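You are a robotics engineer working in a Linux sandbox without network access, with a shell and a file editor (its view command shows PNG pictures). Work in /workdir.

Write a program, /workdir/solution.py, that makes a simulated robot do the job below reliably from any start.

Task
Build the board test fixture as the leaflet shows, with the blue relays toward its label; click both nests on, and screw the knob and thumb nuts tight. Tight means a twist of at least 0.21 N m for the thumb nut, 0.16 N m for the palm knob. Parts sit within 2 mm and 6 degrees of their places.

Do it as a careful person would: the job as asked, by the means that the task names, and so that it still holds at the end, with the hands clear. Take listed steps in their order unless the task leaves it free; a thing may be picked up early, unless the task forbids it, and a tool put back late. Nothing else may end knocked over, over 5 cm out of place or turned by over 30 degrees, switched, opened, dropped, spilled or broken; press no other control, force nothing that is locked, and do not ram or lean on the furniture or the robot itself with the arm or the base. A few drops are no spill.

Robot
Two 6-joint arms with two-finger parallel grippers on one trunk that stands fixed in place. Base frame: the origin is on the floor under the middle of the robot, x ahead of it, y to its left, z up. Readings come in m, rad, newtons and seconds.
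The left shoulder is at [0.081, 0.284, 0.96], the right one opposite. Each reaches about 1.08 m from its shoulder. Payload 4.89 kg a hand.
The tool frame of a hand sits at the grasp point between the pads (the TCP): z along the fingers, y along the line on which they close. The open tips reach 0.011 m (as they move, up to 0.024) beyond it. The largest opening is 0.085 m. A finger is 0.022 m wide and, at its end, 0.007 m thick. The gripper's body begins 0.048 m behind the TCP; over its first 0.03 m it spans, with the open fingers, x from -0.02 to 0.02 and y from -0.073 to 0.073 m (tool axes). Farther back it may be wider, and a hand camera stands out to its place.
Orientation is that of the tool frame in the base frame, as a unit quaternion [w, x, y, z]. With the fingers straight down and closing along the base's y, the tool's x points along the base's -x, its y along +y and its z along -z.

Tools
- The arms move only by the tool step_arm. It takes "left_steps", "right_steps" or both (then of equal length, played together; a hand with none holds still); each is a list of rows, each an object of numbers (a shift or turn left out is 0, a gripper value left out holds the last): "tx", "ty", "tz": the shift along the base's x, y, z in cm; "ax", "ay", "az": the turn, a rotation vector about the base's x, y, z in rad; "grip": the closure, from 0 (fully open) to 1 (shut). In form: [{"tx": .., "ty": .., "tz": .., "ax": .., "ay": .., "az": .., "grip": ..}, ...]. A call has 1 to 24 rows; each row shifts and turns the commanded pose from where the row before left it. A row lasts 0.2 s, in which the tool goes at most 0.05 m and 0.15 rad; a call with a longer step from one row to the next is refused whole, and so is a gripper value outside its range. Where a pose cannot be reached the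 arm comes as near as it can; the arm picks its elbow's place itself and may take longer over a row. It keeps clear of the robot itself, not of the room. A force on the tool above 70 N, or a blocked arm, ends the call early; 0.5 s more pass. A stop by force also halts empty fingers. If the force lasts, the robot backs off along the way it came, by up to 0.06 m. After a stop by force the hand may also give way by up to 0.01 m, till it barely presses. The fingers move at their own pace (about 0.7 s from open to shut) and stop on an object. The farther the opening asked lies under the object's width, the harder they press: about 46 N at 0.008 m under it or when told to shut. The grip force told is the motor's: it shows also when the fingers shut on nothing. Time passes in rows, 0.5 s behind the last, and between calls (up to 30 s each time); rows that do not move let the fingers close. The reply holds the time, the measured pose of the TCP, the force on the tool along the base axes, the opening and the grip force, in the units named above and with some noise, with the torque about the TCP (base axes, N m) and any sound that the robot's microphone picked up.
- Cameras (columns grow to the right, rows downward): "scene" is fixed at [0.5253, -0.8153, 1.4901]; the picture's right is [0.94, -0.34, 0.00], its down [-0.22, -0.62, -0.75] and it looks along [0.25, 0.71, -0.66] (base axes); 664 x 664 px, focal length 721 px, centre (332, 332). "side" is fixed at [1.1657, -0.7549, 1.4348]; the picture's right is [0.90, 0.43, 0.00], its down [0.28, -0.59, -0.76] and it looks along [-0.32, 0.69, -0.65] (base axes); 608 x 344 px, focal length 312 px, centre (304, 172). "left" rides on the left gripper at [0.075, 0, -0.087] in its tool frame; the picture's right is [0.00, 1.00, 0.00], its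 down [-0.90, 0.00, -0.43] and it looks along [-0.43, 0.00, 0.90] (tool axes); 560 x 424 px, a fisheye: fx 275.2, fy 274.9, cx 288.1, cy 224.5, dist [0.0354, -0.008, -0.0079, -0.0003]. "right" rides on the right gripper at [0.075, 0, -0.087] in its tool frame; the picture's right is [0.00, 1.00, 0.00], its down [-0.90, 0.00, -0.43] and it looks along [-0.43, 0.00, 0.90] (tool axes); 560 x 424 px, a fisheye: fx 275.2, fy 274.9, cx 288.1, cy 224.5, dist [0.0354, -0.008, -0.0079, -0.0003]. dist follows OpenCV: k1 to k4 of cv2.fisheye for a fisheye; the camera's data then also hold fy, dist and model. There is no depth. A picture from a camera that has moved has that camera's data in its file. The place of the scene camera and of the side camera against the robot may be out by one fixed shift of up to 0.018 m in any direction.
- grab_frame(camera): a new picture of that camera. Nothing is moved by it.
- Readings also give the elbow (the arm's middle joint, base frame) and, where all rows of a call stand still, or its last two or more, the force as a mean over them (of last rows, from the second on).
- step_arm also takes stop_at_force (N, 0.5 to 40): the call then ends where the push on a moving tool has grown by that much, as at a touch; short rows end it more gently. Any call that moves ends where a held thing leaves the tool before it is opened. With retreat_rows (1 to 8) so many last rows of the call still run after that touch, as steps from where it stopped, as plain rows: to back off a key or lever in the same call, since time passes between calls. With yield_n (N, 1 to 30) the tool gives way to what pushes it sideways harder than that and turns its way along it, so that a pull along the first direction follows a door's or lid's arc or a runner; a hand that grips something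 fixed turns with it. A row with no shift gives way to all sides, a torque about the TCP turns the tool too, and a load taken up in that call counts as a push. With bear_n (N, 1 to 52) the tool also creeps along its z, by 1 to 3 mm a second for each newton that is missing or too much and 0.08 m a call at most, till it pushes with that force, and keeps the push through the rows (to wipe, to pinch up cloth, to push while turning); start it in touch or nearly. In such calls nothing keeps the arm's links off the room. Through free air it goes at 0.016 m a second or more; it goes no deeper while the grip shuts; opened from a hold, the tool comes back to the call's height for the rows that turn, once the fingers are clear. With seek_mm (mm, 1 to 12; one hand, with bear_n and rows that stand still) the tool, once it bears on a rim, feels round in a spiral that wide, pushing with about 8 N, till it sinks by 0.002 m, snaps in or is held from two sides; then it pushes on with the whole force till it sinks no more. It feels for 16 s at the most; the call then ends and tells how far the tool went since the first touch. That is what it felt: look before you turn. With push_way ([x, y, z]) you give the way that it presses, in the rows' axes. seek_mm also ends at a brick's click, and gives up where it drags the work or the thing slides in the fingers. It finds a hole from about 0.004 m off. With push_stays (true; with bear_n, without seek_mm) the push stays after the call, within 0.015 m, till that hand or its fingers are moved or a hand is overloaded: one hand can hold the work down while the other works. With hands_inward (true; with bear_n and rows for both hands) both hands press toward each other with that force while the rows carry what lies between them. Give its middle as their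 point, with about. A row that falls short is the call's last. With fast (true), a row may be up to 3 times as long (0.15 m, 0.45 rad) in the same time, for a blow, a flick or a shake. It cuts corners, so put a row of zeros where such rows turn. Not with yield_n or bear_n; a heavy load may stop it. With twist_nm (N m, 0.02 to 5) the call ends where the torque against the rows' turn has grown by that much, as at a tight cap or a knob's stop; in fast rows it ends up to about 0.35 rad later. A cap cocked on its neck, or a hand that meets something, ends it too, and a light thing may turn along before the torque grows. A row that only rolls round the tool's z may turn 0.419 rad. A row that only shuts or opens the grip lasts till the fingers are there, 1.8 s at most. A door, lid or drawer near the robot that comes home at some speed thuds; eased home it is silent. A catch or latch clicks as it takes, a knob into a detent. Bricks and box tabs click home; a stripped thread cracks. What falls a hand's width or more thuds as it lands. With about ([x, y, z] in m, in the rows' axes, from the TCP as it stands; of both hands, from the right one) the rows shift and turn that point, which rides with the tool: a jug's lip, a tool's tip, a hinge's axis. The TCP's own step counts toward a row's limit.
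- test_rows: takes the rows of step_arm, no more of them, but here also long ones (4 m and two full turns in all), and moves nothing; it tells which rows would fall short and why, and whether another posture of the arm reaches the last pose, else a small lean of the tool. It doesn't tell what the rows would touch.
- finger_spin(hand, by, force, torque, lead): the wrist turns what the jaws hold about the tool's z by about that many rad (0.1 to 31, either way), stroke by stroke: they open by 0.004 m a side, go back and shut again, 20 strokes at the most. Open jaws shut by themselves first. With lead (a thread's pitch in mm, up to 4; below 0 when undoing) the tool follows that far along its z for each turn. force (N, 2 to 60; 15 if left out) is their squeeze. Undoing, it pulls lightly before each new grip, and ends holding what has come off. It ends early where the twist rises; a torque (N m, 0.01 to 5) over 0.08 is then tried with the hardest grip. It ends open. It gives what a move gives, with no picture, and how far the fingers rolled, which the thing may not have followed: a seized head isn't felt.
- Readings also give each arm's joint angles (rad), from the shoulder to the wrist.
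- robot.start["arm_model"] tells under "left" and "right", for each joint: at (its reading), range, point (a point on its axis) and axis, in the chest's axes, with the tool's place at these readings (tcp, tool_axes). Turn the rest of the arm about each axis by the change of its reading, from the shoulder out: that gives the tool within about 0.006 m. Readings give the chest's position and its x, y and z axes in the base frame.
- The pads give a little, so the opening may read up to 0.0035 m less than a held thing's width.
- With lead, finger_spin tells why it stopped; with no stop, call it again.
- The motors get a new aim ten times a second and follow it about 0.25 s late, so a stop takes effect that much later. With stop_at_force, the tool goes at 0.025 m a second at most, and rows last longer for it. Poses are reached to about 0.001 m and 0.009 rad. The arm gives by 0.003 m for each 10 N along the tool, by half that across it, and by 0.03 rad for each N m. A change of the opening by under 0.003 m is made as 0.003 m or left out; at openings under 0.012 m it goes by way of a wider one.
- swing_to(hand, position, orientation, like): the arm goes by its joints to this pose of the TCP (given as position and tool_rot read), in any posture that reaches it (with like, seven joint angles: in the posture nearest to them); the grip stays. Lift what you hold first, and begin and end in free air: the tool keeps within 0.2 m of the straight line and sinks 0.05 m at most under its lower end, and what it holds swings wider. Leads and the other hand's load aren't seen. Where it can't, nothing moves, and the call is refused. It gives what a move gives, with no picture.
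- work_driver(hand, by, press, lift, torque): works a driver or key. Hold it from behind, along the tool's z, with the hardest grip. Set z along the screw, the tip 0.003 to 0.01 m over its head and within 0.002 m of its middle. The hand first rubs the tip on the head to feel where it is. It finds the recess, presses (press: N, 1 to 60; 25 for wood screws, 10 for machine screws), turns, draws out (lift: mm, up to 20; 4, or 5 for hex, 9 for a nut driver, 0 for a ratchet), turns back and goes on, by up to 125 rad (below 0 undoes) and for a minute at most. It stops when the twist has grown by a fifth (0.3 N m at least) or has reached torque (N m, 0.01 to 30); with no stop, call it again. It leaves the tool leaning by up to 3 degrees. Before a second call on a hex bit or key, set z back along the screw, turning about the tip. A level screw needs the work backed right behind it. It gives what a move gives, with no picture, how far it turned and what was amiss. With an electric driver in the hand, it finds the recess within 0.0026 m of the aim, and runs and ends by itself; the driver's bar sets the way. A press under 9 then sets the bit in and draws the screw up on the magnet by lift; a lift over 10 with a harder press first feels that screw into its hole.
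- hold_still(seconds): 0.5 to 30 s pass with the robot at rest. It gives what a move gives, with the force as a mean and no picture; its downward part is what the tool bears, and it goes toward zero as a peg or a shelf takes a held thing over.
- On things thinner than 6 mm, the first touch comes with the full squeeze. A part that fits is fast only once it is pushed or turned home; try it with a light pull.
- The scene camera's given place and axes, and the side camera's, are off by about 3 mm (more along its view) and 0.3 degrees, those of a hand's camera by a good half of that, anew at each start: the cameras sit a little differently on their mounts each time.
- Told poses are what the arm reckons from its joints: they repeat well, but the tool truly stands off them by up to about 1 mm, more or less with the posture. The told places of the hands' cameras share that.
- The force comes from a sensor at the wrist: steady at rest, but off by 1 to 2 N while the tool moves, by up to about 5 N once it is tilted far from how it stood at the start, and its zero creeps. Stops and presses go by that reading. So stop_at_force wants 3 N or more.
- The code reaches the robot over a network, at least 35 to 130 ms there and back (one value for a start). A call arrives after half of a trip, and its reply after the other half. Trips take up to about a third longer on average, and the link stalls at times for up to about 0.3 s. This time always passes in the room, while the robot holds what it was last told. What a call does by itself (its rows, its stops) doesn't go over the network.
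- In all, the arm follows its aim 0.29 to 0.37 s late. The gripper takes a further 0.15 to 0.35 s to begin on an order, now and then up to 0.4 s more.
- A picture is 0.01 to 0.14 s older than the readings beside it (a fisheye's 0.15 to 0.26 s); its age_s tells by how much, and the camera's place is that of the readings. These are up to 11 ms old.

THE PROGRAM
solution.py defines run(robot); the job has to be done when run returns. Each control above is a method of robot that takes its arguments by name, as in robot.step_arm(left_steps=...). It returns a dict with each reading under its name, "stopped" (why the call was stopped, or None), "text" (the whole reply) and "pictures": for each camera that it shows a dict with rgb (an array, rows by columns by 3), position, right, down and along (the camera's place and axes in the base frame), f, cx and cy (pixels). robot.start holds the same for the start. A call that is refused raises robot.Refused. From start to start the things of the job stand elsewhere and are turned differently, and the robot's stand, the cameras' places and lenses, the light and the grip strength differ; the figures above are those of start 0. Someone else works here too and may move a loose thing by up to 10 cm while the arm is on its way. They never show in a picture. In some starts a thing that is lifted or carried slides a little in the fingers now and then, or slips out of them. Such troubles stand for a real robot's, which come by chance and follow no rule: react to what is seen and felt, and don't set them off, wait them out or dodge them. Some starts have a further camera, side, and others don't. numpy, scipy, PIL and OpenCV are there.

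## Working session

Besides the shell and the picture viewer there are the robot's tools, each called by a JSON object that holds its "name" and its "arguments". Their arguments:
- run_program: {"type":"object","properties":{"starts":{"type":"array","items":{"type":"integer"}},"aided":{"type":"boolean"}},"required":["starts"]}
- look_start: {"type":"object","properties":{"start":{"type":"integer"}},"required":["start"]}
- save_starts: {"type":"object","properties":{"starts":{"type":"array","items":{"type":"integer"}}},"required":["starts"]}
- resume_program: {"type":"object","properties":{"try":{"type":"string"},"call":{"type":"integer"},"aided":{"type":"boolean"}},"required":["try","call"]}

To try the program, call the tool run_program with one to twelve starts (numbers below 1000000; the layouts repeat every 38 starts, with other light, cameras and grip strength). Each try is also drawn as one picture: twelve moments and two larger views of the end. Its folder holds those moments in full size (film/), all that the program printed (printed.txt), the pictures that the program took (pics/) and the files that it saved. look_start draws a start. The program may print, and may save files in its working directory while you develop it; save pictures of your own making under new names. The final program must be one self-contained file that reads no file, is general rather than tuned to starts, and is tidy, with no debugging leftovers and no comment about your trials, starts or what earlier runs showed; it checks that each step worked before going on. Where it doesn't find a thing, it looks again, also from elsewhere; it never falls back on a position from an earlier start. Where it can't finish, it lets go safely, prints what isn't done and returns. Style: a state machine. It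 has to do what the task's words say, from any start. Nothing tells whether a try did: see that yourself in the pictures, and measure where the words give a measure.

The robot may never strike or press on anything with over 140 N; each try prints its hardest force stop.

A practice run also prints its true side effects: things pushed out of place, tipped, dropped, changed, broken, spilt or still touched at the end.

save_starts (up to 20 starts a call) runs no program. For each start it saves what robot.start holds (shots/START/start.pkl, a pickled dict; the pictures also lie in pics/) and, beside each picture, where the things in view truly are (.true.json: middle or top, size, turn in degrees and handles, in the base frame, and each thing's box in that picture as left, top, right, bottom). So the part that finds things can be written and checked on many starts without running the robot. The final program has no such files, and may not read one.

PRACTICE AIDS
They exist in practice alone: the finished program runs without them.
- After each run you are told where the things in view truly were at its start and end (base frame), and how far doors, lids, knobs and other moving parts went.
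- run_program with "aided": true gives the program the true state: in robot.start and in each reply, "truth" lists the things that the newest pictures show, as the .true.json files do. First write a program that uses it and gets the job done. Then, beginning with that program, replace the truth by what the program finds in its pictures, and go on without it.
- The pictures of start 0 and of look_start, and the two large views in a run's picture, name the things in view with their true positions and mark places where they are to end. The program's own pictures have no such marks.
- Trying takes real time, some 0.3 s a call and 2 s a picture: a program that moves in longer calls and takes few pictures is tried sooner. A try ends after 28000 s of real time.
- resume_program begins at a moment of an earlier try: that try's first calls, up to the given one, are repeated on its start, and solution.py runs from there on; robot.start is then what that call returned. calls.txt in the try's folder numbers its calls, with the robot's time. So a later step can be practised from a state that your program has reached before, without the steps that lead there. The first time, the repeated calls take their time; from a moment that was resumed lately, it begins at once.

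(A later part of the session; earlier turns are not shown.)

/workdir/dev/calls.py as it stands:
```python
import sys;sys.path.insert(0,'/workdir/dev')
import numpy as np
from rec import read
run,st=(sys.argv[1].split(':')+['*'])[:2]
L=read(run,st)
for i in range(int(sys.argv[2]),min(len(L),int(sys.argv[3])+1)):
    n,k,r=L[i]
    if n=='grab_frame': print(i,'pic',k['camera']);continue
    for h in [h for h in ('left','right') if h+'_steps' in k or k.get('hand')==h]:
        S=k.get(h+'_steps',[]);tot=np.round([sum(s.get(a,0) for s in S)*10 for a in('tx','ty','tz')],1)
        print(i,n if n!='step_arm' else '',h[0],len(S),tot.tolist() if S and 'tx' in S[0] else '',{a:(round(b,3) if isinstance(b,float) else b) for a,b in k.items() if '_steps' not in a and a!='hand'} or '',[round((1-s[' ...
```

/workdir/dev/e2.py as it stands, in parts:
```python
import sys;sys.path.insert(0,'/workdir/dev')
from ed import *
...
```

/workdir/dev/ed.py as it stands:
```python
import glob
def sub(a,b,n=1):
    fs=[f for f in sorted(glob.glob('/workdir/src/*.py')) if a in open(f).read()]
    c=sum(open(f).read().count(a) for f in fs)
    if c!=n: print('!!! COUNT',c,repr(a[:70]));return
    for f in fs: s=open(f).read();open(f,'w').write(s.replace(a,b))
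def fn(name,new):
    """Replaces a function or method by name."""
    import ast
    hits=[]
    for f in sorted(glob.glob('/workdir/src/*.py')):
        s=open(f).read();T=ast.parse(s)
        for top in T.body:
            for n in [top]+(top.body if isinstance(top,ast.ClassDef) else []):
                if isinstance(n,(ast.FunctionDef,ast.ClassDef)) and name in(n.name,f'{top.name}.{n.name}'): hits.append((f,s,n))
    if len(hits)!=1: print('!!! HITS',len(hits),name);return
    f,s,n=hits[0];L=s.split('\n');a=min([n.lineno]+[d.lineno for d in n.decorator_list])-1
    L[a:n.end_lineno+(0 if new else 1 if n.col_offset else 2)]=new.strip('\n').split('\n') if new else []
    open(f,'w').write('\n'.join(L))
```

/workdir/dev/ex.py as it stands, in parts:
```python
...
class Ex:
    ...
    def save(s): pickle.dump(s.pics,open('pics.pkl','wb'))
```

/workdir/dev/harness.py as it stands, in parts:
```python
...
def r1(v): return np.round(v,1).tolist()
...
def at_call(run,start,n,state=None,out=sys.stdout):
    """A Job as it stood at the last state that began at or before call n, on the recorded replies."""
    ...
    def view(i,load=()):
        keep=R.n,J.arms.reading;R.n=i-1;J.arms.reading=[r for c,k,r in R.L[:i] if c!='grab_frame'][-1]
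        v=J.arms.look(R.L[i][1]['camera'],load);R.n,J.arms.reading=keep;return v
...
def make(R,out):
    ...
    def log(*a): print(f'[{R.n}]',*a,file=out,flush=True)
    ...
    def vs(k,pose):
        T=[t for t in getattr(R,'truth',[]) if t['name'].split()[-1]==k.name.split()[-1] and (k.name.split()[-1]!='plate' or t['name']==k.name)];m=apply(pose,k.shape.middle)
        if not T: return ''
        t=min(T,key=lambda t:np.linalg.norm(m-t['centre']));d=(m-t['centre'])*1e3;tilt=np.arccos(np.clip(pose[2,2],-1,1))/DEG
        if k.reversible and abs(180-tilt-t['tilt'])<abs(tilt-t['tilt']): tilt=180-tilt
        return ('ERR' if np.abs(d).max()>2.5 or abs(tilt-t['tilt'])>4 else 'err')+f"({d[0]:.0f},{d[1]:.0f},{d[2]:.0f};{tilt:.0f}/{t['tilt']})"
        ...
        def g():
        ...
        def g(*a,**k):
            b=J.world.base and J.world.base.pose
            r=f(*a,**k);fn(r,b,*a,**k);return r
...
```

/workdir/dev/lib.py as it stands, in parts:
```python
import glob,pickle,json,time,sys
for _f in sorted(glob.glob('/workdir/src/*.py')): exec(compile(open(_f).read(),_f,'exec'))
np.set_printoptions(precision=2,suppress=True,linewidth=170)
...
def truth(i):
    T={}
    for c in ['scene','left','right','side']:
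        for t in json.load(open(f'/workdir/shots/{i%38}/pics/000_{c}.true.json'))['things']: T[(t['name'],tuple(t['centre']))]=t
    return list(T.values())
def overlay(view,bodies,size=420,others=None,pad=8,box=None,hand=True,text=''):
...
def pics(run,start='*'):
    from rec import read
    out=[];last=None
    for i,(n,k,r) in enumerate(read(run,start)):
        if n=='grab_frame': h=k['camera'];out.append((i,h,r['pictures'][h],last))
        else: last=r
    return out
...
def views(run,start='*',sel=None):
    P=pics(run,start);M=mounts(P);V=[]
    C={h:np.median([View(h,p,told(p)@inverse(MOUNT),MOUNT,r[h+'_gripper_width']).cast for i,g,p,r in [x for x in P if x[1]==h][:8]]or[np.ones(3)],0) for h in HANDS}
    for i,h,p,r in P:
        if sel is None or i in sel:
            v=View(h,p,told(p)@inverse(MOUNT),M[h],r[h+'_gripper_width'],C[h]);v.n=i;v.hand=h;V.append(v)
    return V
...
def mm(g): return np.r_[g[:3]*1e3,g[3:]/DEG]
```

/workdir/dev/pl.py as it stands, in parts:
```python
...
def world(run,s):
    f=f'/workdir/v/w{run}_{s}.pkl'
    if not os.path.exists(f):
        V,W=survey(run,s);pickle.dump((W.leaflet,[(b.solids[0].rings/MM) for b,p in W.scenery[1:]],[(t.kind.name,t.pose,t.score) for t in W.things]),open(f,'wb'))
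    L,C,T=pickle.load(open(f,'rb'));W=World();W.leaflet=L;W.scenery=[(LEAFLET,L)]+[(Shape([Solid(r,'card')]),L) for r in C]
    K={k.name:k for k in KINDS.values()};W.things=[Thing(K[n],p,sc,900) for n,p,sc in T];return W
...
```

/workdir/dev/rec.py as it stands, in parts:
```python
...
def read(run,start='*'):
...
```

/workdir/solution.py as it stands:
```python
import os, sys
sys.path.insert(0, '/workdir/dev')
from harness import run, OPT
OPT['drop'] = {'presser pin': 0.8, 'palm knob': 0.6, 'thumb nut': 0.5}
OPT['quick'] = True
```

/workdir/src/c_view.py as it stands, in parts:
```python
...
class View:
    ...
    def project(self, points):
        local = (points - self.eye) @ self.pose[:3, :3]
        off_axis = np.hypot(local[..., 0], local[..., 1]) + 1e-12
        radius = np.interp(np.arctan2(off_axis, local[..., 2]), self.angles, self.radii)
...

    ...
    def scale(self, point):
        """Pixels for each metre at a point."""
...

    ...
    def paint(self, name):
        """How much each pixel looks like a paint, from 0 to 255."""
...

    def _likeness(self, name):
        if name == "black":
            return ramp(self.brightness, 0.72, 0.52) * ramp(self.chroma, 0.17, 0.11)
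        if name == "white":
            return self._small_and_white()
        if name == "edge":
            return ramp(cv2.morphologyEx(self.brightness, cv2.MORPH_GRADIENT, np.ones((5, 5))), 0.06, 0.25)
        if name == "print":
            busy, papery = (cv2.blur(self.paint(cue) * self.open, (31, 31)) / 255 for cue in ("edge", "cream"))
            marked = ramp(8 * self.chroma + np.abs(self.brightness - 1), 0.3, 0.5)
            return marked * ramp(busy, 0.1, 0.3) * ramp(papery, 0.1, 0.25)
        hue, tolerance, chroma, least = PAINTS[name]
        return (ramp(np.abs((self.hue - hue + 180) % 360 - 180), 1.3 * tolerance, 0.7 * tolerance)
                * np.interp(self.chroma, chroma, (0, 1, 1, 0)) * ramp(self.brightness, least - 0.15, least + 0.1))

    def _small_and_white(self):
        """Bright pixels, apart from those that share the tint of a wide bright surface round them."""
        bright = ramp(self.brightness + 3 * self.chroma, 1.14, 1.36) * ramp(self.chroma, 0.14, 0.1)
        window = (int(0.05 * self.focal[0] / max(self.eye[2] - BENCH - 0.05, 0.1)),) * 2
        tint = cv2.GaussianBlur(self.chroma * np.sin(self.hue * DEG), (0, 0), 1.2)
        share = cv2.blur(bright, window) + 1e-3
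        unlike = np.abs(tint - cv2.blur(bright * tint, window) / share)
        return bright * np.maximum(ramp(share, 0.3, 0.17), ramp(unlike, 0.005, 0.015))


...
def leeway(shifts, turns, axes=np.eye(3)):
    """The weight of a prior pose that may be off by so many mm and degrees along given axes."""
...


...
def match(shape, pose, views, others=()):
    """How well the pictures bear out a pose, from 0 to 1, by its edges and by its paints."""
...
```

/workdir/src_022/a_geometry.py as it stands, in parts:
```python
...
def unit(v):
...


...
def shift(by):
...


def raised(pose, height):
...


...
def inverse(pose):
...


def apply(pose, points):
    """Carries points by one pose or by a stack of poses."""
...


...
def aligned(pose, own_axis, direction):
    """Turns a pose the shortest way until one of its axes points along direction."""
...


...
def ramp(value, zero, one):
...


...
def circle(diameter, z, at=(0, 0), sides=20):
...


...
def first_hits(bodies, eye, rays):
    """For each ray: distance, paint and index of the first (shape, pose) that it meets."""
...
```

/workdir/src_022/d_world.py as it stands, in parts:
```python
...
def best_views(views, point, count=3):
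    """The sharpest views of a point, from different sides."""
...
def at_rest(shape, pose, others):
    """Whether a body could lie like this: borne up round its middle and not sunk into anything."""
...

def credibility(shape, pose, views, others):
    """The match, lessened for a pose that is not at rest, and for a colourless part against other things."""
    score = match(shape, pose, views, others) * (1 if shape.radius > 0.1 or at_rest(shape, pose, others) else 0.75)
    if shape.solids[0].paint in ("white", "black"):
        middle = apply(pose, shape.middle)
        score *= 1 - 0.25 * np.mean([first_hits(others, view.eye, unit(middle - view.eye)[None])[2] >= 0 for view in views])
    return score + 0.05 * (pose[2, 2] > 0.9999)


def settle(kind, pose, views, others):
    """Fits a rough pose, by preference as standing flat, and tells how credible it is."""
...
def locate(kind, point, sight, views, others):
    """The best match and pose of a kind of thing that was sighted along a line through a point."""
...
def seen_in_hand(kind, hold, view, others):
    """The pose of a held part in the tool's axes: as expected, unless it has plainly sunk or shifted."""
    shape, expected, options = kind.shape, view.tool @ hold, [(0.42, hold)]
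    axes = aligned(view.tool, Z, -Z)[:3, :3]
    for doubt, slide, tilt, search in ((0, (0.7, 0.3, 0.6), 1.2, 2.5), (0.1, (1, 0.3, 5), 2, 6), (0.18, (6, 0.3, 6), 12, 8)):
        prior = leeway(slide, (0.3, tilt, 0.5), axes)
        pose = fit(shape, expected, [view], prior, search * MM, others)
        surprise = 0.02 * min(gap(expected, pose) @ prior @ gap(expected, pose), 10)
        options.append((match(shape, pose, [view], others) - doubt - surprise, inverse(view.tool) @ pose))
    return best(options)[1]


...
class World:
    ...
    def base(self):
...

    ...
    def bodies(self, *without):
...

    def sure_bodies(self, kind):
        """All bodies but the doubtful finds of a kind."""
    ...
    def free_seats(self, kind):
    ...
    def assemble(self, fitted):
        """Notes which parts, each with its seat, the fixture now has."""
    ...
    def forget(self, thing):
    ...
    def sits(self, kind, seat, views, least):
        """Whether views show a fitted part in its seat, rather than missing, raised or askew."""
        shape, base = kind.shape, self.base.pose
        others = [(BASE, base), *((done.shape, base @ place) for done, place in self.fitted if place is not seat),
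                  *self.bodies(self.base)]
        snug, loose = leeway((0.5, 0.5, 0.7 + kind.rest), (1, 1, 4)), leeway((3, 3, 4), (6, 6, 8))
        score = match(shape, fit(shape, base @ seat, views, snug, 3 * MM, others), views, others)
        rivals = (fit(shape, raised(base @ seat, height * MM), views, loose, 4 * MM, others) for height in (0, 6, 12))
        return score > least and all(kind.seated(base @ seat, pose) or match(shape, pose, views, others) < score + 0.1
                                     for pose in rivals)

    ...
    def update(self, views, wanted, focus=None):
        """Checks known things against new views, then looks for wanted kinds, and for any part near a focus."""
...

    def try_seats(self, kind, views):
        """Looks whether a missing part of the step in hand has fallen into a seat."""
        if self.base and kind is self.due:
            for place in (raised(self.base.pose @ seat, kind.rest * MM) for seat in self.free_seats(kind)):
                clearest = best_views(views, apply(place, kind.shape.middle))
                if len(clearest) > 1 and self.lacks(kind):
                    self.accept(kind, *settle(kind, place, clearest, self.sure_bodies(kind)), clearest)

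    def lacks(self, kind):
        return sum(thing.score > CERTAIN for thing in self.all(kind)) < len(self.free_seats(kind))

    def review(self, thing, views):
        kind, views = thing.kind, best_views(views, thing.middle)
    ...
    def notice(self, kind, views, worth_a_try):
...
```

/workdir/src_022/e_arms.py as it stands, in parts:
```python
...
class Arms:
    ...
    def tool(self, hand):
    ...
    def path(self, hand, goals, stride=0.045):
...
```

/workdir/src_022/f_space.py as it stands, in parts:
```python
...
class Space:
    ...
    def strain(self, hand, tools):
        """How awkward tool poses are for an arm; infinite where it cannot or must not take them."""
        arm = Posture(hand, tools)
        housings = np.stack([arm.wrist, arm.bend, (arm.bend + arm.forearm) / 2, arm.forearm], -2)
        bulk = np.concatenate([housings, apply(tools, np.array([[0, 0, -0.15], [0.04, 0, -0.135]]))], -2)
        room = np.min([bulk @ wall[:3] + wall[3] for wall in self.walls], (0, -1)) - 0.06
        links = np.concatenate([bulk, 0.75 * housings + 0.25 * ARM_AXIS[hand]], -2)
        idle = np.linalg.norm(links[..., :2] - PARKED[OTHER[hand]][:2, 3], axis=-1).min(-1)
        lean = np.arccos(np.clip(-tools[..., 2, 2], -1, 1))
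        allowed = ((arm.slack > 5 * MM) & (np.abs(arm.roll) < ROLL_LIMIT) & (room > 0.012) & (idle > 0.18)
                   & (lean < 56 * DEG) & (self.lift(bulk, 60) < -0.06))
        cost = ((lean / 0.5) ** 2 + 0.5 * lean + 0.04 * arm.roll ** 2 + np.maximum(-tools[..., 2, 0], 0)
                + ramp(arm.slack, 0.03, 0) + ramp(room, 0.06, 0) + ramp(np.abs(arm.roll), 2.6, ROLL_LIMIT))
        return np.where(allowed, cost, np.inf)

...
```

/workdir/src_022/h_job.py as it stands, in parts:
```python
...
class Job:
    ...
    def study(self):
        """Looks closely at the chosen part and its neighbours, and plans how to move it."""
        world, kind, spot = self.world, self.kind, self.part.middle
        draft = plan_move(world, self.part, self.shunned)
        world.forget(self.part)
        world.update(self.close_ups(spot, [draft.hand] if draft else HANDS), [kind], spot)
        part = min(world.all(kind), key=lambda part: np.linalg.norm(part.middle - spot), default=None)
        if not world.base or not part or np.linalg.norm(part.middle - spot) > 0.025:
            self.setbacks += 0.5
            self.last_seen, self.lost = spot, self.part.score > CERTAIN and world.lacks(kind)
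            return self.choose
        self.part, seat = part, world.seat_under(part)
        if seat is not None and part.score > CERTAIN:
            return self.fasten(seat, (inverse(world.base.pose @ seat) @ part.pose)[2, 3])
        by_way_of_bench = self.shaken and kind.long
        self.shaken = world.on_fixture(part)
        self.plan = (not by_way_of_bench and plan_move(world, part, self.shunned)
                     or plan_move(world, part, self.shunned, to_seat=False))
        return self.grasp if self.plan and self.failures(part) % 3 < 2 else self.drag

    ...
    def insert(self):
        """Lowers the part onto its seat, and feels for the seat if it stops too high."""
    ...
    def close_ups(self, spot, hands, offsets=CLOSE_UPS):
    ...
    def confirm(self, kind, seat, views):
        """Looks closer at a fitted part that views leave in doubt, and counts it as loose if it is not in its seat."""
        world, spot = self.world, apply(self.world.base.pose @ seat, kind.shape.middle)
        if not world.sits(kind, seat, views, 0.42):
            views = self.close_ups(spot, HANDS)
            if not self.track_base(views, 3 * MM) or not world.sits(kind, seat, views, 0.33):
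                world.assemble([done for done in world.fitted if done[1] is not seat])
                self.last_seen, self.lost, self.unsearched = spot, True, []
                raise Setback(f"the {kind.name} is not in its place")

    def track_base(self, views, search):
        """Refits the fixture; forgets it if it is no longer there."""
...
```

View /workdir/v/a.png

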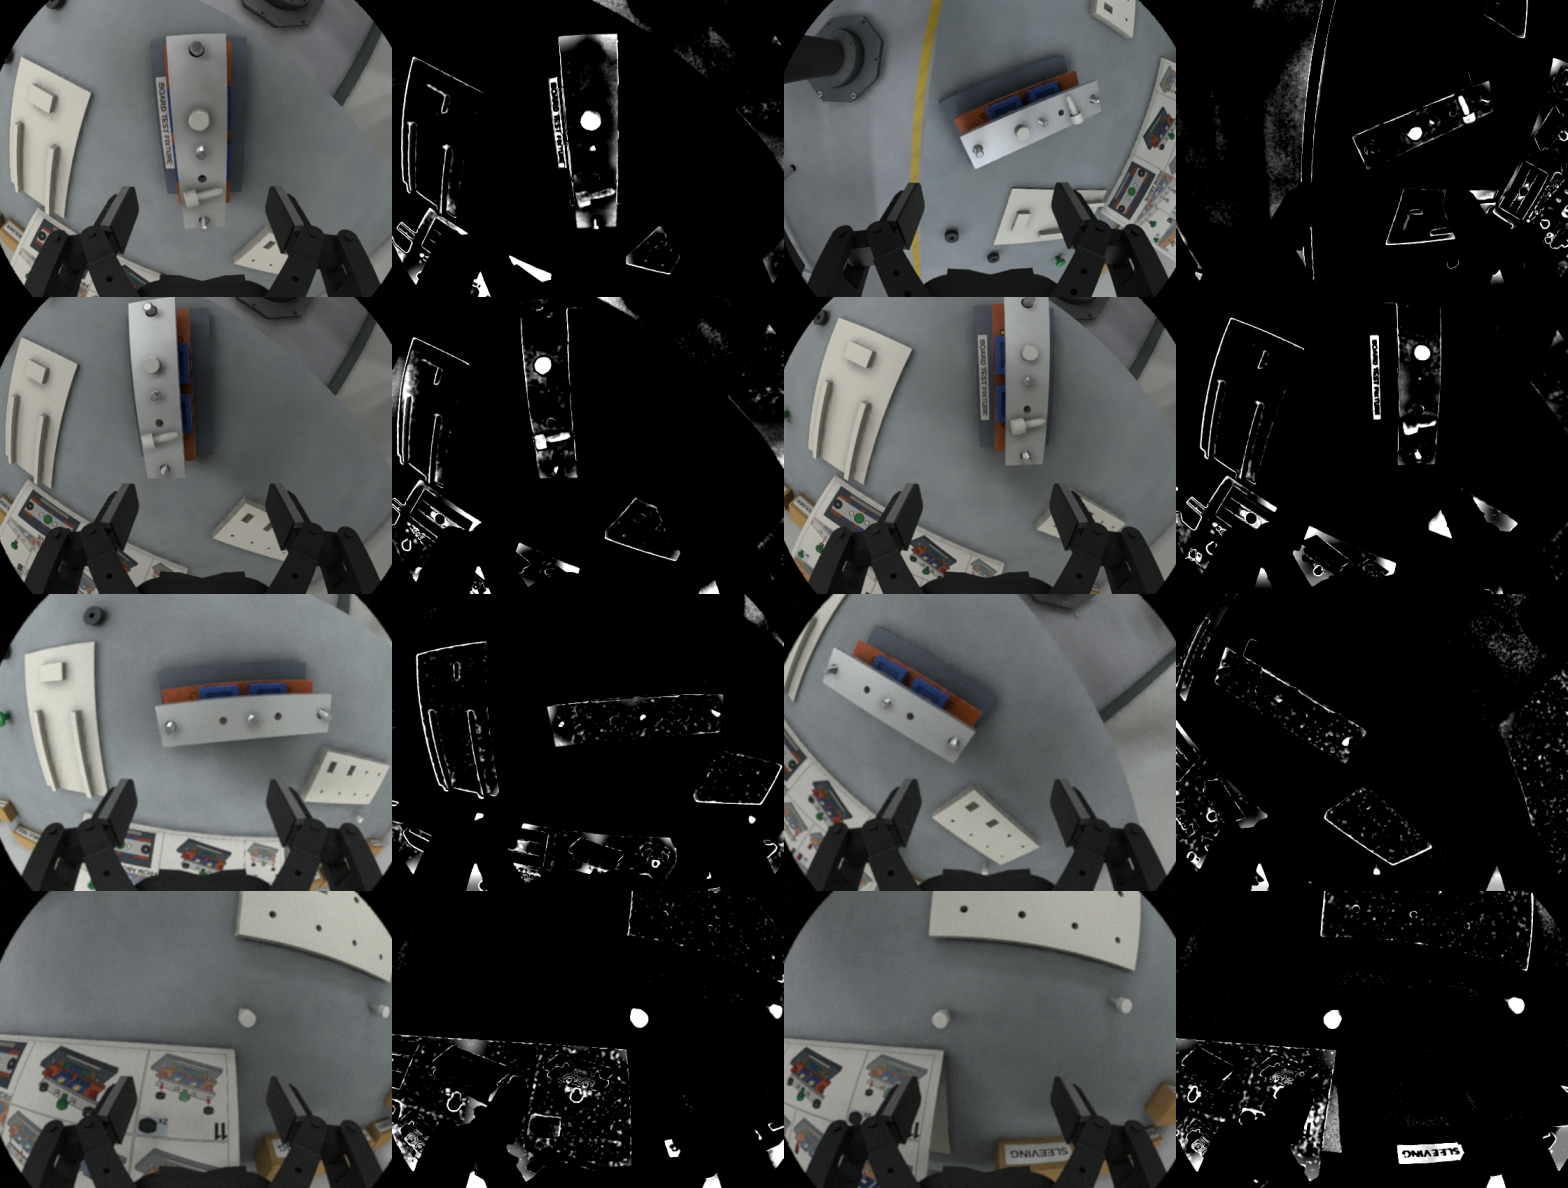

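```bash
cd /workdir; cat > /tmp/e.py <<'E'
import sys;sys.path.insert(0,'/workdir/dev')
from ed import *
sub('''    """The match, lessened for a pose that is not at rest, and for a colourless part against other things."""''','''    """The match, lessened for a pose that is not at rest, and for a black part against other things."""''')
sub('''in ("white", "black"):
        middle''','''== "black":
        middle''')
sub('int(0.05 * self.focal[0] / max','int(0.06 * self.focal[0] / max')
sub('ramp(share, 0.3, 0.17), ramp(unlike, 0.005, 0.015))','ramp(share, 0.25, 0.13), ramp(unlike, 0.004, 0.013))')
E
python3 /tmp/e.py; cat > /tmp/t4.py <<'E'
import sys;sys.path.insert(0,'/workdir/dev')
from harness import *
st,n,a,b=map(int,sys.argv[1:5])
J=at_call(22,st,n);W=J.world;V=[];kind=KINDS[PIN]
acc=W.accept
def accept(k,s,p,v):
    if k is kind and s>.42: print('   ',r1(apply(p,k.shape.middle)*1e3),f'up{p[2,2]:.2f} s{s:.2f}',len(v))
W.accept=accept
for i in J.pics(a,b):
    W.things=[t for t in W.things if t.kind is not kind]
    V=V[-2:]+[J.view(i)];t=time.process_time();print(i,end=' ');W.notice(kind,V,lambda p:True);print(f'{time.process_time()-t:.1f}s',end=' ',flush=True)
E
python3 /tmp/t4.py 77 445 445 595 > /tmp/o1 & python3 /tmp/t4.py 96 383 373 492 > /tmp/o2; wait; cat /tmp/o1; echo; echo; cat /tmp/o2
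```

```text
445 0.0s 447     [689.2, -45.9, 834.8] up0.21 s0.74 2
    [689.2, -45.8, 834.9] up0.21 s0.74 2
0.9s 449     [689.3, -45.9, 834.7] up0.19 s0.75 3
    [689.3, -45.9, 834.8] up0.20 s0.75 3
    [689.3, -45.9, 834.7] up0.19 s0.75 3
    [703.5, -46.4, 837.8] up-0.09 s0.45 3
2.1s 451     [689.4, -45.9, 834.7] up0.19 s0.77 3
    [689.5, -45.9, 834.7] up0.19 s0.76 3
    [689.4, -45.9, 834.7] up0.19 s0.76 3
    [689.4, -45.9, 834.7] up0.18 s0.77 3
2.2s 455     [689.4, -45.8, 834.6] up0.15 s0.77 3
    [689.4, -45.8, 834.6] up0.16 s0.77 3
    [687.8, -45.9, 836.8] up0.01 s0.63 3
    [689.3, -45.8, 834.6] up0.16 s0.76 3
2.2s 458     [689.0, -46.0, 835.1] up0.12 s0.75 2
    [709.3, -50.0, 837.5] up-0.42 s0.46 2
1.6s 460     [685.4, -46.2, 839.1] up0.44 s0.43 2
    [685.3, -46.3, 839.5] up0.45 s0.43 2
1.9s 463     [679.9, -62.3, 829.4] up0.04 s0.50 2
    [711.4, -21.8, 832.4] up0.60 s0.42 2
    [675.4, -66.1, 832.8] up0.48 s0.46 2
2.4s 466     [679.9, -62.3, 829.4] up0.04 s0.50 2
    [711.4, -21.8, 832.4] up0.60 s0.42 2
    [675.4, -66.1, 832.8] up0.48 s0.46 2
2.0s 469     [669.2, -31.2, 847.5] up0.98 s0.51 2
    [689.9, -59.7, 833.0] up-0.59 s0.51 2
    [931.5, -217.8, 744.0] up0.37 s0.42 2
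1.0s 472     [688.7, -46.7, 838.0] up0.21 s0.52 2
    [689.4, -45.7, 835.2] up0.20 s0.68 2
1.5s 474     [688.6, -46.5, 837.7] up0.21 s0.54 3
    [689.2, -45.9, 835.6] up0.18 s0.71 3
1.6s 476     [688.8, -46.3, 836.9] up0.22 s0.79 2
    [700.6, -56.9, 833.3] up0.77 s0.52 2
    [851.4, 145.5, 753.5] up-0.27 s0.49 2
2.0s 479 1.1s 482 1.4s 485 0.4s 488 1.3s 490     [689.6, -45.8, 834.8] up0.19 s0.73 2
    [689.4, -45.9, 835.3] up0.20 s0.74 2
    [689.4, -45.9, 835.3] up0.20 s0.74 2
1.1s 493     [689.4, -45.9, 835.1] up0.20 s0.73 3
    [689.3, -46.0, 835.2] up0.19 s0.73 3
    [922.2, -226.1, 743.9] up0.05 s0.43 2
    [922.0, -225.7, 744.7] up-0.00 s0.43 2
    [922.9, -225.5, 744.5] up-0.01 s0.43 2
    [757.8, 164.4, 759.7] up-0.02 s0.55 2
1.8s 495     [689.1, -46.1, 835.5] up0.19 s0.77 3
    [704.9, -52.1, 832.8] up0.49 s0.51 3
    [757.8, 164.4, 759.7] up-0.02 s0.55 2
    [845.9, 133.9, 761.6] up-0.87 s0.44 2
2.1s 497     [757.0, 175.8, 762.6] up0.09 s0.56 2
    [845.9, 133.9, 761.6] up-0.87 s0.44 2
    [767.9, 275.9, 763.6] up0.28 s0.54 2
2.2s 500     [705.7, -50.5, 833.3] up0.35 s0.48 3
    [705.2, -51.2, 833.5] up0.53 s0.42 3
    [706.4, -52.2, 832.4] up0.49 s0.53 2
    [922.3, -223.0, 746.5] up-0.20 s0.45 2
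2.5s 503 1.9s 505     [684.5, -13.9, 874.0] up0.55 s0.47 2
    [679.4, -17.5, 862.8] up0.94 s0.45 2
    [704.1, -49.4, 834.6] up-0.38 s0.46 2
    [680.8, -58.8, 820.1] up0.80 s0.55 2
1.9s 508 0.5s 511 0.5s 514 0.2s 517 0.6s 520 0.5s 523     [743.2, -38.2, 831.4] up-0.07 s0.49 2
1.1s 525 0.5s 528 0.2s 531 0.7s 534 0.2s 536 0.2s 539     [835.1, -94.7, 797.2] up0.11 s0.47 2
0.6s 542 0.4s 544 0.4s 547 0.2s 549 0.2s 552 0.2s 555 0.1s 558 0.0s 561 0.3s 564 0.0s 566 0.0s 569 0.0s 572 0.0s 575 0.4s 577     [726.9, -300.2, 748.4] up-0.14 s0.52 2
    [819.7, -230.8, 745.2] up0.12 s0.43 2
0.2s 580     [726.9, -300.2, 748.4] up-0.14 s0.52 2
    [819.7, -230.8, 745.2] up0.12 s0.43 2
0.3s 583 0.0s 586 0.1s 588 0.1s 591 0.1s 594 0.0s 

377 0.0s 379 0.6s 381     [954.3, -249.3, 755.1] up-0.16 s0.53 2
1.1s 383     [954.3, -249.3, 755.1] up-0.16 s0.53 2
1.4s 385     [990.6, -272.3, 755.4] up1.00 s0.80 2
1.0s 387     [990.3, -272.4, 756.0] up1.00 s0.89 2
0.3s 391     [990.4, -272.3, 755.7] up1.00 s0.89 3
    [990.4, -272.3, 755.7] up1.00 s0.89 3
0.6s 397     [990.5, -272.4, 755.6] up1.00 s0.88 2
    [990.5, -272.4, 755.6] up1.00 s0.88 2
0.4s 400 0.2s 405 0.2s 408     [613.4, -415.6, 833.2] up0.27 s0.48 2
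0.7s 410     [603.1, -418.1, 843.6] up-0.98 s0.67 3
    [596.9, -410.6, 839.1] up-0.43 s0.46 3
1.4s 412     [606.2, -417.6, 822.4] up0.99 s0.72 3
0.9s 414     [605.2, -423.7, 824.5] up0.91 s0.67 2
    [611.3, -420.8, 825.0] up0.83 s0.64 2
    [604.0, -420.0, 832.1] up0.92 s0.57 2
0.8s 416 0.6s 418 0.3s 420 0.3s 422 0.5s 424 0.5s 426 0.1s 428 0.1s 430 0.4s 432 0.4s 435 0.9s 438 0.9s 440 0.4s 442 0.6s 444 0.5s 446 0.8s 449 0.7s 451 0.7s 453 0.1s 455     [642.2, -761.7, 748.8] up0.15 s0.66 2
0.5s 457 0.1s 459 0.1s 461 0.0s 463 0.0s 465 0.0s 467 0.1s 469 0.0s 471 0.5s 473 0.0s 475 0.2s 477 0.0s 479 0.0s 481 0.0s 483 0.7s 485 0.0s 487 1.6s 489 0.1s 
```

```bash
cd /workdir; cat > /tmp/t5.py <<'E'
import sys;sys.path.insert(0,'/workdir/dev')
from harness import *
J=at_call(22,96,383);ims=[]
for i in (451,453,455):
    v=J.view(i);im=v.rgb.copy();c=v.project(np.array([.6422,-.7617,.7488]));cv2.circle(im,tuple(int(x) for x in c),18,(255,0,255),1);ims.append(im)
save(ims,3)
R=J.arms.robot
for i in range(372,470):
    r=R.L[i][2]
    if r.get('heard'): print(i,r['heard'])
E
python3 /tmp/t5.py; cat runs/022_start96/printed.txt | tail -5
```

```text
373 thud, thud
search: the left hand was held up
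search: nothing found
search: the left hand was held up
search: nothing found
Not done: presser pin, palm knob, thumb nut, thumb nut, tightening the nuts
```

View /workdir/v/a.png

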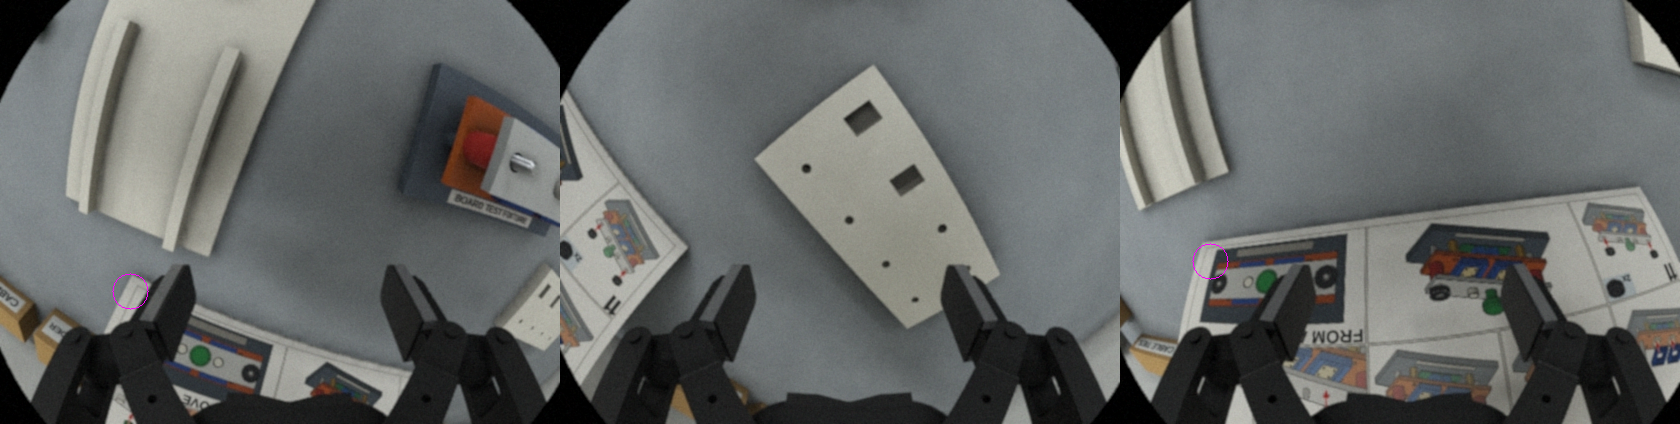

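```bash
cd /workdir; cat > /tmp/e.py <<'E'
import sys;sys.path.insert(0,'/workdir/dev')
from ed import *
fn('credibility','''
def credibility(shape, pose, views, others):
    """The match, lessened for a pose that is not at rest, and for a colourless part against a confusing ground."""
    score = match(shape, pose, views, others) * (1 if shape.radius > 0.1 or at_rest(shape, pose, others) else 0.75)
    if shape.solids[0].paint in ("white", "black"):
        middle = apply(pose, shape.middle)
        grounds = [first_hits(others, view.eye, unit(middle - view.eye)[None])[1] for view in views]
        score *= 1 - 0.25 * np.isin(grounds, ("", "metal", "orange"), invert=True).mean()
    return score + 0.05 * (pose[2, 2] > 0.9999)
''')
sub('''        world.update(self.close_ups(spot, [draft.hand] if draft else HANDS), [kind], spot)
''','''        world.update(self.close_ups(spot, [draft.hand] if draft else HANDS), [kind], spot)
        world.try_pose(kind, self.part.pose, self.views)
''')
fn('World.try_seats','''
    def try_seats(self, kind, views):
        """Looks whether a missing part of the step in hand has fallen into a seat."""
        for seat in self.free_seats(kind) if self.base and kind is self.due else ():
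            self.try_pose(kind, raised(self.base.pose @ seat, kind.rest * MM), views)

    def try_pose(self, kind, pose, views):
        """Looks whether a missing part lies about as a pose has it."""
        clearest = best_views(views, apply(pose, kind.shape.middle))
        if len(clearest) > 1 and self.lacks(kind):
            self.accept(kind, *settle(kind, pose, clearest, self.sure_bodies(kind)), clearest)
''')
E
python3 /tmp/e.py; sed -n '/^\[1[3-7][0-9]\]/p' runs/022_start78/log.txt | cut -c1-170; cat > /tmp/t5.py <<'E'
import sys;sys.path.insert(0,'/workdir/dev')
from harness import *
J=at_call(22,78,160,'carry');ims=[];h=J.plan.hold;print(h,J.plan.grip.width,J.pics(155,177))
for i in J.pics(155,168):
    v=J.view(i,[(PILLAR,h)]);h2=lib._sih(KINDS[PILLAR],h,v,J.world.bodies())
    ims+=[overlay(v,[(PILLAR,v.tool@h)],330,[],pad=25,text=f'{i} exp {match(PILLAR,v.tool@h,[v]):.2f}'),overlay(v,[(PILLAR,v.tool@h2)],330,[],pad=25,text=f'fit {match(PILLAR,v.tool@h2,[v]):.2f}')];print(mm(gap(h,h2)))
J=at_call(22,78,169,'check')
for i in J.pics(169,177):
    v=J.view(i);ims.append(overlay(v,[(PILLAR,J.world.base.pose@J.seat)],330,[],pad=45,text=str(i)))
save(ims,4)
E
python3 /tmp/t5.py
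```

```text
[134]   hold [-0.5, -0.0, -0.2, 0.0, 0.1, -0.0] 0.71 err(-1,0,1;0/0)
[134]   base [0.8, -0.2, 0.3, 0.2, -0.1, -0.1] [0.79 0.8 ]
[138]   hold [0.1, -0.0, -0.0, -0.0, 0.1, -0.0] 0.68 err(-1,0,1;0/0)
[138]   base [-0.2, 0.4, -0.2, -0.0, -0.0, -0.0] [0.77 0.81]
[140]   lower True [-0.5, -0.5, 1.0, 0.4, -0.1, 0.3]
[140] insert > release h1.0 clicks0 
[143]   sits True pillar 1 0.61 empty [0.0] err(-0,0,-0;0/0)
[149] study > grasp pillar [623.2, 278.4, 752.1] up0.41 s0.81 l c8.5 lean22/44 g6/4 err(-1,-1,1;66/65) cpu47 t285 real6 
[160]   hold [0.3, 0.2, 0.4, -0.3, 0.6, -0.2] 0.8 err(0,0,0;1/1)
[160]   base [0.8, 0.9, 0.4, 0.0, -0.0, 0.3] [0.74 0.65]
[163]   hold [2.6, -0.0, 3.7, -0.0, 7.4, 0.0] 0.95 ERR(1,-1,-1;7/1)
[163]   base [-0.2, -0.2, -0.9, -0.1, -0.1, -0.3] [0.68 0.76]
[165]   lower True [0.6, -0.4, 6.0, 0.1, -0.3, -0.3]
[166]   SEEK 12 [0.4, -0.6, 0.0, -0.3, -0.2, -1.9] None
[167]   lower True [0.6, -1.3, -0.9, -0.6, -0.1, -1.3]
[167] insert > release h-0.9 clicks0 
[170]   SITS False pillar 1 0.25 empty [] ERR(-6,1,7;0/90)
[176]   base [0.0, -0.9, 0.7, 0.1, 0.1, 0.1] [0.64 0.81]
[176]   SITS True pillar 2 0.42 empty [] ERR(-5,0,7;0/90)
[[-0.72  0.    0.69 -0.02]
 [-0.    1.   -0.   -0.  ]
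 [-0.69  0.   -0.72  0.04]
 [ 0.    0.    0.    1.  ]] 0.013000000000000001 [160, 163, 170, 174, 176]
[ 0.25  0.25  0.37 -0.28  0.56 -0.17]
[ 2.92  0.12  4.05 -0.14  7.95  0.01]
```

View /workdir/v/a.png

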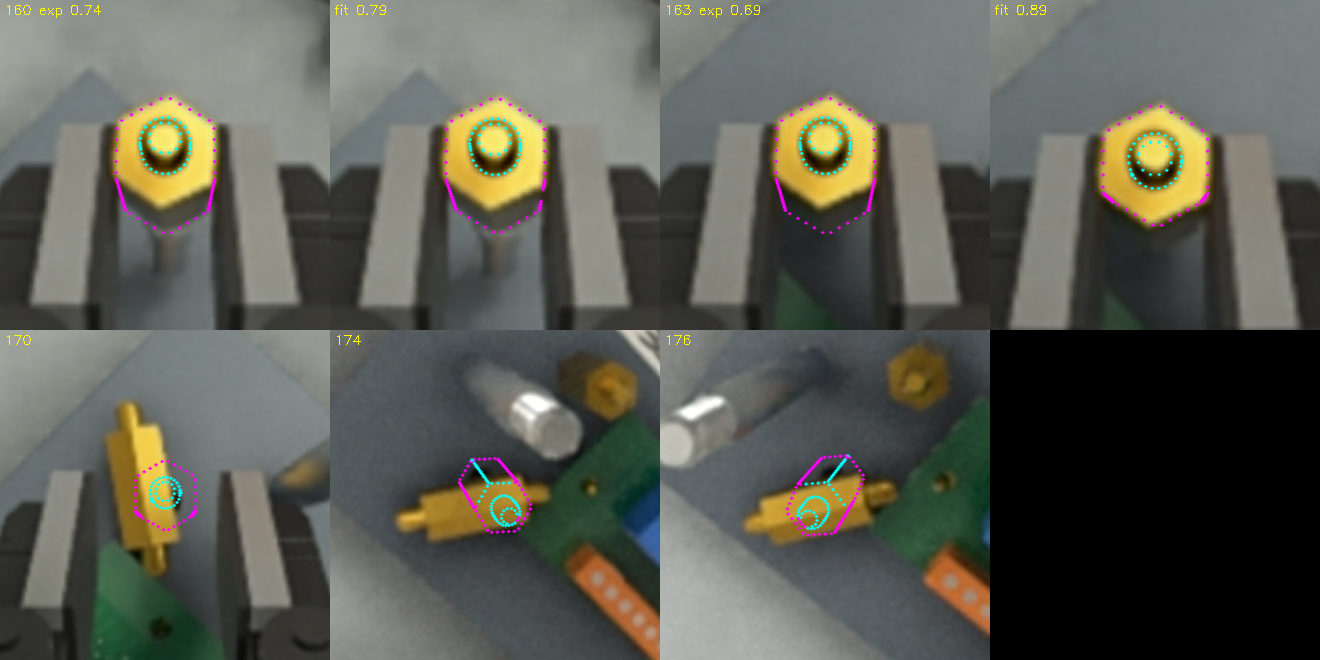

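```bash
cd /workdir; grep -ih " sits " runs/022*/log.txt | sed 's/^\[[0-9]*\] *//; s/ empty.*//' | awk '{k=$1" "$2;for(i=3;i<NF;i++)k=k" "$i; a[k]=a[k]" "$NF} END{for(k in a)print k":"a[k]}' | sort -k3; cat > /tmp/t6.py <<'E'
import sys,re;sys.path.insert(0,'/workdir/dev')
from harness import *
for st in (77,78,96,111):
  for l in open(f'runs/022_start{st}/log.txt'):
    if '  hold' not in l: continue
    n=int(l[1:l.index(']')]);g=np.abs(eval(re.search(r'hold (\[.*?\])',l)[1]))
    if g[:3].max()<1.6 and g[3:].max()<3: continue
    J=at_call(22,st,n-1)
    if not J.holding: print(st,l,'not holding at state start');continue
    k=J.part.kind;h=J.plan.hold;v=J.view(n,[(k.shape,h)]);O=J.world.bodies();e=v.tool@h;axes=aligned(v.tool,Z,-Z)[:3,:3];out=[]
    for slide,tilt,search in (((0.7, 0.3, 0.6), 1.2, 2.5), ((1, 0.3, 5), 2, 6), ((6, 0.3, 6), 12, 8)):
        prior=leeway(slide,(.3,tilt,.5),axes);p=fit(k.shape,e,[v],prior,search*MM,O);out.append((round(match(k.shape,p,[v],O),2),round(min(gap(e,p)@prior@gap(e,p),10))))
    print(st,k.name,l.strip()[:90],[(float(a),b) for a,b in out])
E
python3 /tmp/t6.py
```

```text
sits True nest 1: 0.7 0.86 0.85 0.69 0.82 0.72 0.81 0.83
sits True palm knob 1: 0.39 0.4
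SITS False pillar 1: 0.25
sits True pillar 1: 0.58 0.54 0.71 0.72 0.63 0.37 0.89 0.56 0.67 0.58 0.61 0.59 0.42 0.76 0.55
SITS True pillar 2: 0.42
sits True press plate 1: 0.91 0.89 0.9 0.83
SITS False presser pin 1: 0.09
sits True presser pin 1: 0.43 0.57 0.6 0.62 0.81
SITS True presser pin 2: 0.65
sits True probe block 1: 0.76 0.8 0.78 0.86 0.88 0.91 0.88 0.88
sits True probe plate 1: 0.74 0.89 0.9 0.75
sits True relay board 1: 0.72 0.85 0.78 0.81
sits True relay board 3: 0.81
sits True sleeve 1: 0.82 0.83 0.86 0.87 0.85 0.82 0.64 0.78
SITS False thumb nut 1: 0.42
sits True thumb nut 1: 0.44 0.45 0.4
SITS True thumb nut 2: 0.47
78 relay board [42]   hold [1.2, -0.3, 9.9, 0.3, 5.9, -0.8] 0.78 err(0,0,1;6/5) [(0.47, 5), (0.71, 8), (0.78, 7)]
78 pillar [163]   hold [2.6, -0.0, 3.7, -0.0, 7.4, 0.0] 0.95 ERR(1,-1,-1;7/1) [(0.71, 0), (0.92, 10), (0.95, 1)]
78 nest [306]   hold [-0.5, -0.1, 3.3, 0.0, 2.6, 0.1] 0.87 err(-1,-1,-1;3/3) [(0.83, 10), (0.87, 3), (0.87, 1)]
96 pillar [143]   hold [-0.2, 0.4, 1.8, 0.3, 0.7, 0.1] 0.62 ERR(-0,-1,-3;1/0) [(0.59, 5), (0.59, 4), (0.48, 1)]
96 press plate [346]   hold [0.2, -0.0, 5.1, 0.0, 0.5, 0.1] 0.91 err(0,-1,1;1/1) [(0.69, 10), (0.91, 1), (0.91, 1)]
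```

```bash
cd /workdir; python3 dev/calls.py 22:96 486 494 | cut -c1-200; python3 - <<'E'
import sys;sys.path.insert(0,'/workdir/dev')
from rec import read
L=read(22,96);r=L[492][2]
print({k:v for k,v in r.items() if any(x in k for x in ('elbow','position','rot','joint'))})
E
```

```text
486  r 24 [-498.3, -698.6, -2.4]   910.9 [0.4251, -0.7728, 0.8525] w 0.0852 0.1 [0.6, 0.1, -0.3] [-0.01, 0.09, -0.01]  
487 pic right
488  r 23 [558.0, 608.2, 0.4]   916.6 [0.9832, -0.1639, 0.8523] w 0.0852 0.1 [1.2, 0.3, 0.5] [-0.07, 0.17, 0.03]  
489 pic right
490  r 3 [0.0, 0.0, 12.7]   918.3 [0.9833, -0.1636, 0.8654] w 0.0852 0.1 [0.7, 0.6, 0.5] [-0.1, 0.13, 0.01]  
491  r 23 [-653.2, -436.1, 254.6]   923.7 [0.3303, -0.5983, 1.1189] w 0.0852 0.1 [0.1, 0.0, -0.6] [0.01, 0.01, -0.02]  
492  l 24 [-117.8, -823.8, -276.3]   927.6 [0.2838, -0.2363, 0.9429] w 0.0852 0.1 [-1.2, 1.5, 0.0] [-0.21, -0.14, 0.05]  {'left hand out of reach, approached as far as the a': 'row 15 (row 15: the arm
493  l 3 [0.0, 0.0, 20.0]   929.0 [0.2838, -0.2365, 0.9633] w 0.0852 0.1 [-0.7, 1.4, -0.4] [-0.22, -0.1, 0.01]  
494  l 17 [535.7, 228.3, -113.0]   933.5 [0.8195, -0.0081, 0.8506] w 0.0852 0.1 [2.0, 0.3, 1.4] [-0.07, 0.31, 0.02]  
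{'left_position': [0.2838, -0.2363, 0.9429], 'left_tool_rot': [0.076, 0.219, 0.956, -0.182], 'left_joint angles': [0.993, 0.407, 0.0, 1.759, 2.534, 1.417, 0.572], 'left_elbow': [0.1459, 0.275, 1.3501], 'right_position': [0.3304, -0.5983, 1.119], 'right_tool_rot': [0.002, 0.437, 0.9, -0.001], 'right_joint angles': [-1.011, -0.483, 0.0, 1.993, 1.515, 1.571, -0.106], 'right_elbow': [-0.0391, -0.2489, 1.3359], "left joints allow a turn about the tool's z of": [0.0, -2.269], 'chest position': [0.0002, -0.0001, 0.9601]}
```

```bash
cd /workdir; cat > /tmp/e.py <<'E'
import sys;sys.path.insert(0,'/workdir/dev')
from ed import *
sub('''        surprise = 0.02 * min(gap(expected, pose) @ prior @ gap(expected, pose), 10)
        options.append((match(shape, pose, [view], others) - doubt - surprise, inverse(view.tool) @ pose))
''','''        score, surprise = match(shape, pose, [view], others), gap(expected, pose) @ prior @ gap(expected, pose)
        options.append((score - doubt - 0.02 * min(surprise, 10), inverse(view.tool) @ pose))
        if score > 0.58 and surprise < 3:
            break
''')
sub('''        rivals = (fit(shape, raised(base @ seat, height * MM), views, loose, 4 * MM, others) for height in (0, 6, 12))
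''','''        rivals = [fit(shape, raised(base @ seat, height * MM), views, loose, 4 * MM, others) for height in (0, 6, 12)]
        if len(views) > 1 and score < CERTAIN:
            rivals.append(locate(kind, apply(base @ seat, shape.middle), -Z, views, others)[1])
''')
sub('''                                     for pose in rivals)''','''                                     for pose in rivals if pose is not None)''')
sub('if not world.sits(kind, seat, views, 0.42):','if not world.sits(kind, seat, views, 0.55):')
sub('''        idle = np.linalg.norm(links[..., :2] - PARKED[OTHER[hand]][:2, 3], axis=-1).min(-1)
''','''        idle = np.min([np.linalg.norm((links - place)[..., :2], axis=-1).min(-1) - radius for place, radius in
                       ((PARKED[OTHER[hand]][:3, 3], 0.18), (ARM_AXIS[OTHER[hand]], 0.33))], 0)
''')
sub('(idle > 0.18)','(idle > 0)')
E
python3 /tmp/e.py; python3 - <<'E'
import re
s=open('/workdir/dev/harness.py').read()
s=s.replace("        if k.reversible and abs(180","        if np.abs(d).max()>40 and k.name in('nest','thumb nut'): return ''\n        if k.reversible and abs(180")
open('/workdir/dev/harness.py','w').write(s)
E
cat > /tmp/t7.py <<'E'
import sys,re;sys.path.insert(0,'/workdir/dev')
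from harness import *
for st,n,L in ((78,169,(174,176)),):
    J=at_call(22,st,n,'check');W=J.world;W.forget(J.part);W.assemble([*W.fitted,(J.kind,J.seat)])
    V=[J.view(i) for i in L];J.track_base(V,3*MM);print(W.sits(J.kind,J.seat,V,.33))
for st in (77,78,96,111):
  for l in open(f'runs/022_start{st}/log.txt'):
    if 'SITS True' in l and 'pillar' not in l:
        n=int(l[1:l.index(']')]);J=at_call(22,st,n-1,'check');W=J.world;W.forget(J.part);W.assemble([*W.fitted,(J.kind,J.seat)])
        V=[J.view(i) for i in J.pics(n-8,n)[-2:]];J.track_base(V,3*MM);print(st,W.sits(J.kind,J.seat,V,.33))
E
python3 /tmp/t7.py; python3 dev/sv.py 5:1 5:10 5:14 5:15 5:17 > /tmp/o1 & python3 dev/sv.py 5:2 5:23 5:35 5:7 > /tmp/o2; wait; cat /tmp/o1 /tmp/o2
```

```text
[169]   base [0.0, -0.9, 0.7, 0.1, 0.1, 0.1] [0.64 0.82]
[169]   SITS False pillar 2 0.42 empty [] ERR(-5,0,7;0/90)
False
[387]   base [0.1, 0.7, 0.4, 0.1, -0.1, -0.0] [0.64 0.86]
[387]   SITS True presser pin 2 0.65 empty [0.06] err(-0,1,0;0/0)
111 True
[694]   base [0.2, 0.1, -0.8, -0.1, -0.1, 0.1] [0.53 0.76]
[694]   SITS True thumb nut 2 0.46 empty [] 
111 True
5:1 24s median 0.81 
5:10 19s median 0.79 
5:14 23s median 0.83 
5:15 29s median 0.83 probe plate d[ 1.9 -3.8 -1.2] tilt 1/0 dyaw -0 s0.70; presser pin d[ 4.1 -0.3  0.2] tilt 15/0 dyaw 0 s0.57; COUNT presser pin [([0.908, -0.31, 0.75], 0.52)]
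5:17 21s median 0.80 
5:2 26s median 0.81 
5:23 24s median 0.78 MISS pillar [0.875, -0.031, 0.771]; COUNT pillar []
5:35 31s median 0.84 MISS presser pin [1.025, 0.262, 0.756]; COUNT presser pin []
5:7 32s median 0.86 relay board d[-0.2 -0.5  0.4] tilt 16/17 dyaw 0 s0.59; MISS thumb nut [0.633, -0.118, 0.749]; COUNT thumb nut [([0.98, -0.32, 0.749], 0.83)]
```

```bash
cd /workdir; sed -i "s#for _f in sorted(glob.glob('/workdir/src/\*.py'))#import os\nfor _f in sorted(glob.glob('/workdir/'+os.environ.get('SRC','src')+'/*.py'))#" dev/lib.py; head -4 dev/lib.py; SRC=src_022 python3 dev/sv.py 5:15 > /tmp/o1 & SRC=src_022 python3 dev/sv.py 5:35 > /tmp/o2; wait; cat /tmp/o1 /tmp/o2; cat > /tmp/t8.py <<'E'
import sys;sys.path.insert(0,'/workdir/dev')
from lib import *
ims=[]
for s,c in ((35,(1.025,.262,.756)),(15,[t['centre'] for t in truth(15) if t['name']=='presser pin'][0]),(15,[t['centre'] for t in truth(15) if t['name']=='presser pin'][1])):
    V=views(5,s)[:14];c=np.array(c)
    for v in best_views(V,c):
        p=shift(c-PIN.middle);ims.append(overlay(v,[(PIN,p)],220,[],pad=20,text=f'{s} {v.scale(c):.0f}'))
        v.rgb=np.dstack([v.paint('white')]*3);ims.append(overlay(v,[(PIN,p)],220,[],pad=20))
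save(ims,6)
E
python3 /tmp/t8.py
```

```text
import glob,pickle,json,time,sys
import os
for _f in sorted(glob.glob('/workdir/'+os.environ.get('SRC','src')+'/*.py')): exec(compile(open(_f).read(),_f,'exec'))
np.set_printoptions(precision=2,suppress=True,linewidth=170)
5:15 25s median 0.83 probe plate d[ 1.9 -3.8 -1.2] tilt 1/0 dyaw -0 s0.70
5:35 31s median 0.84 MISS presser pin [1.025, 0.262, 0.756]; COUNT presser pin []
```

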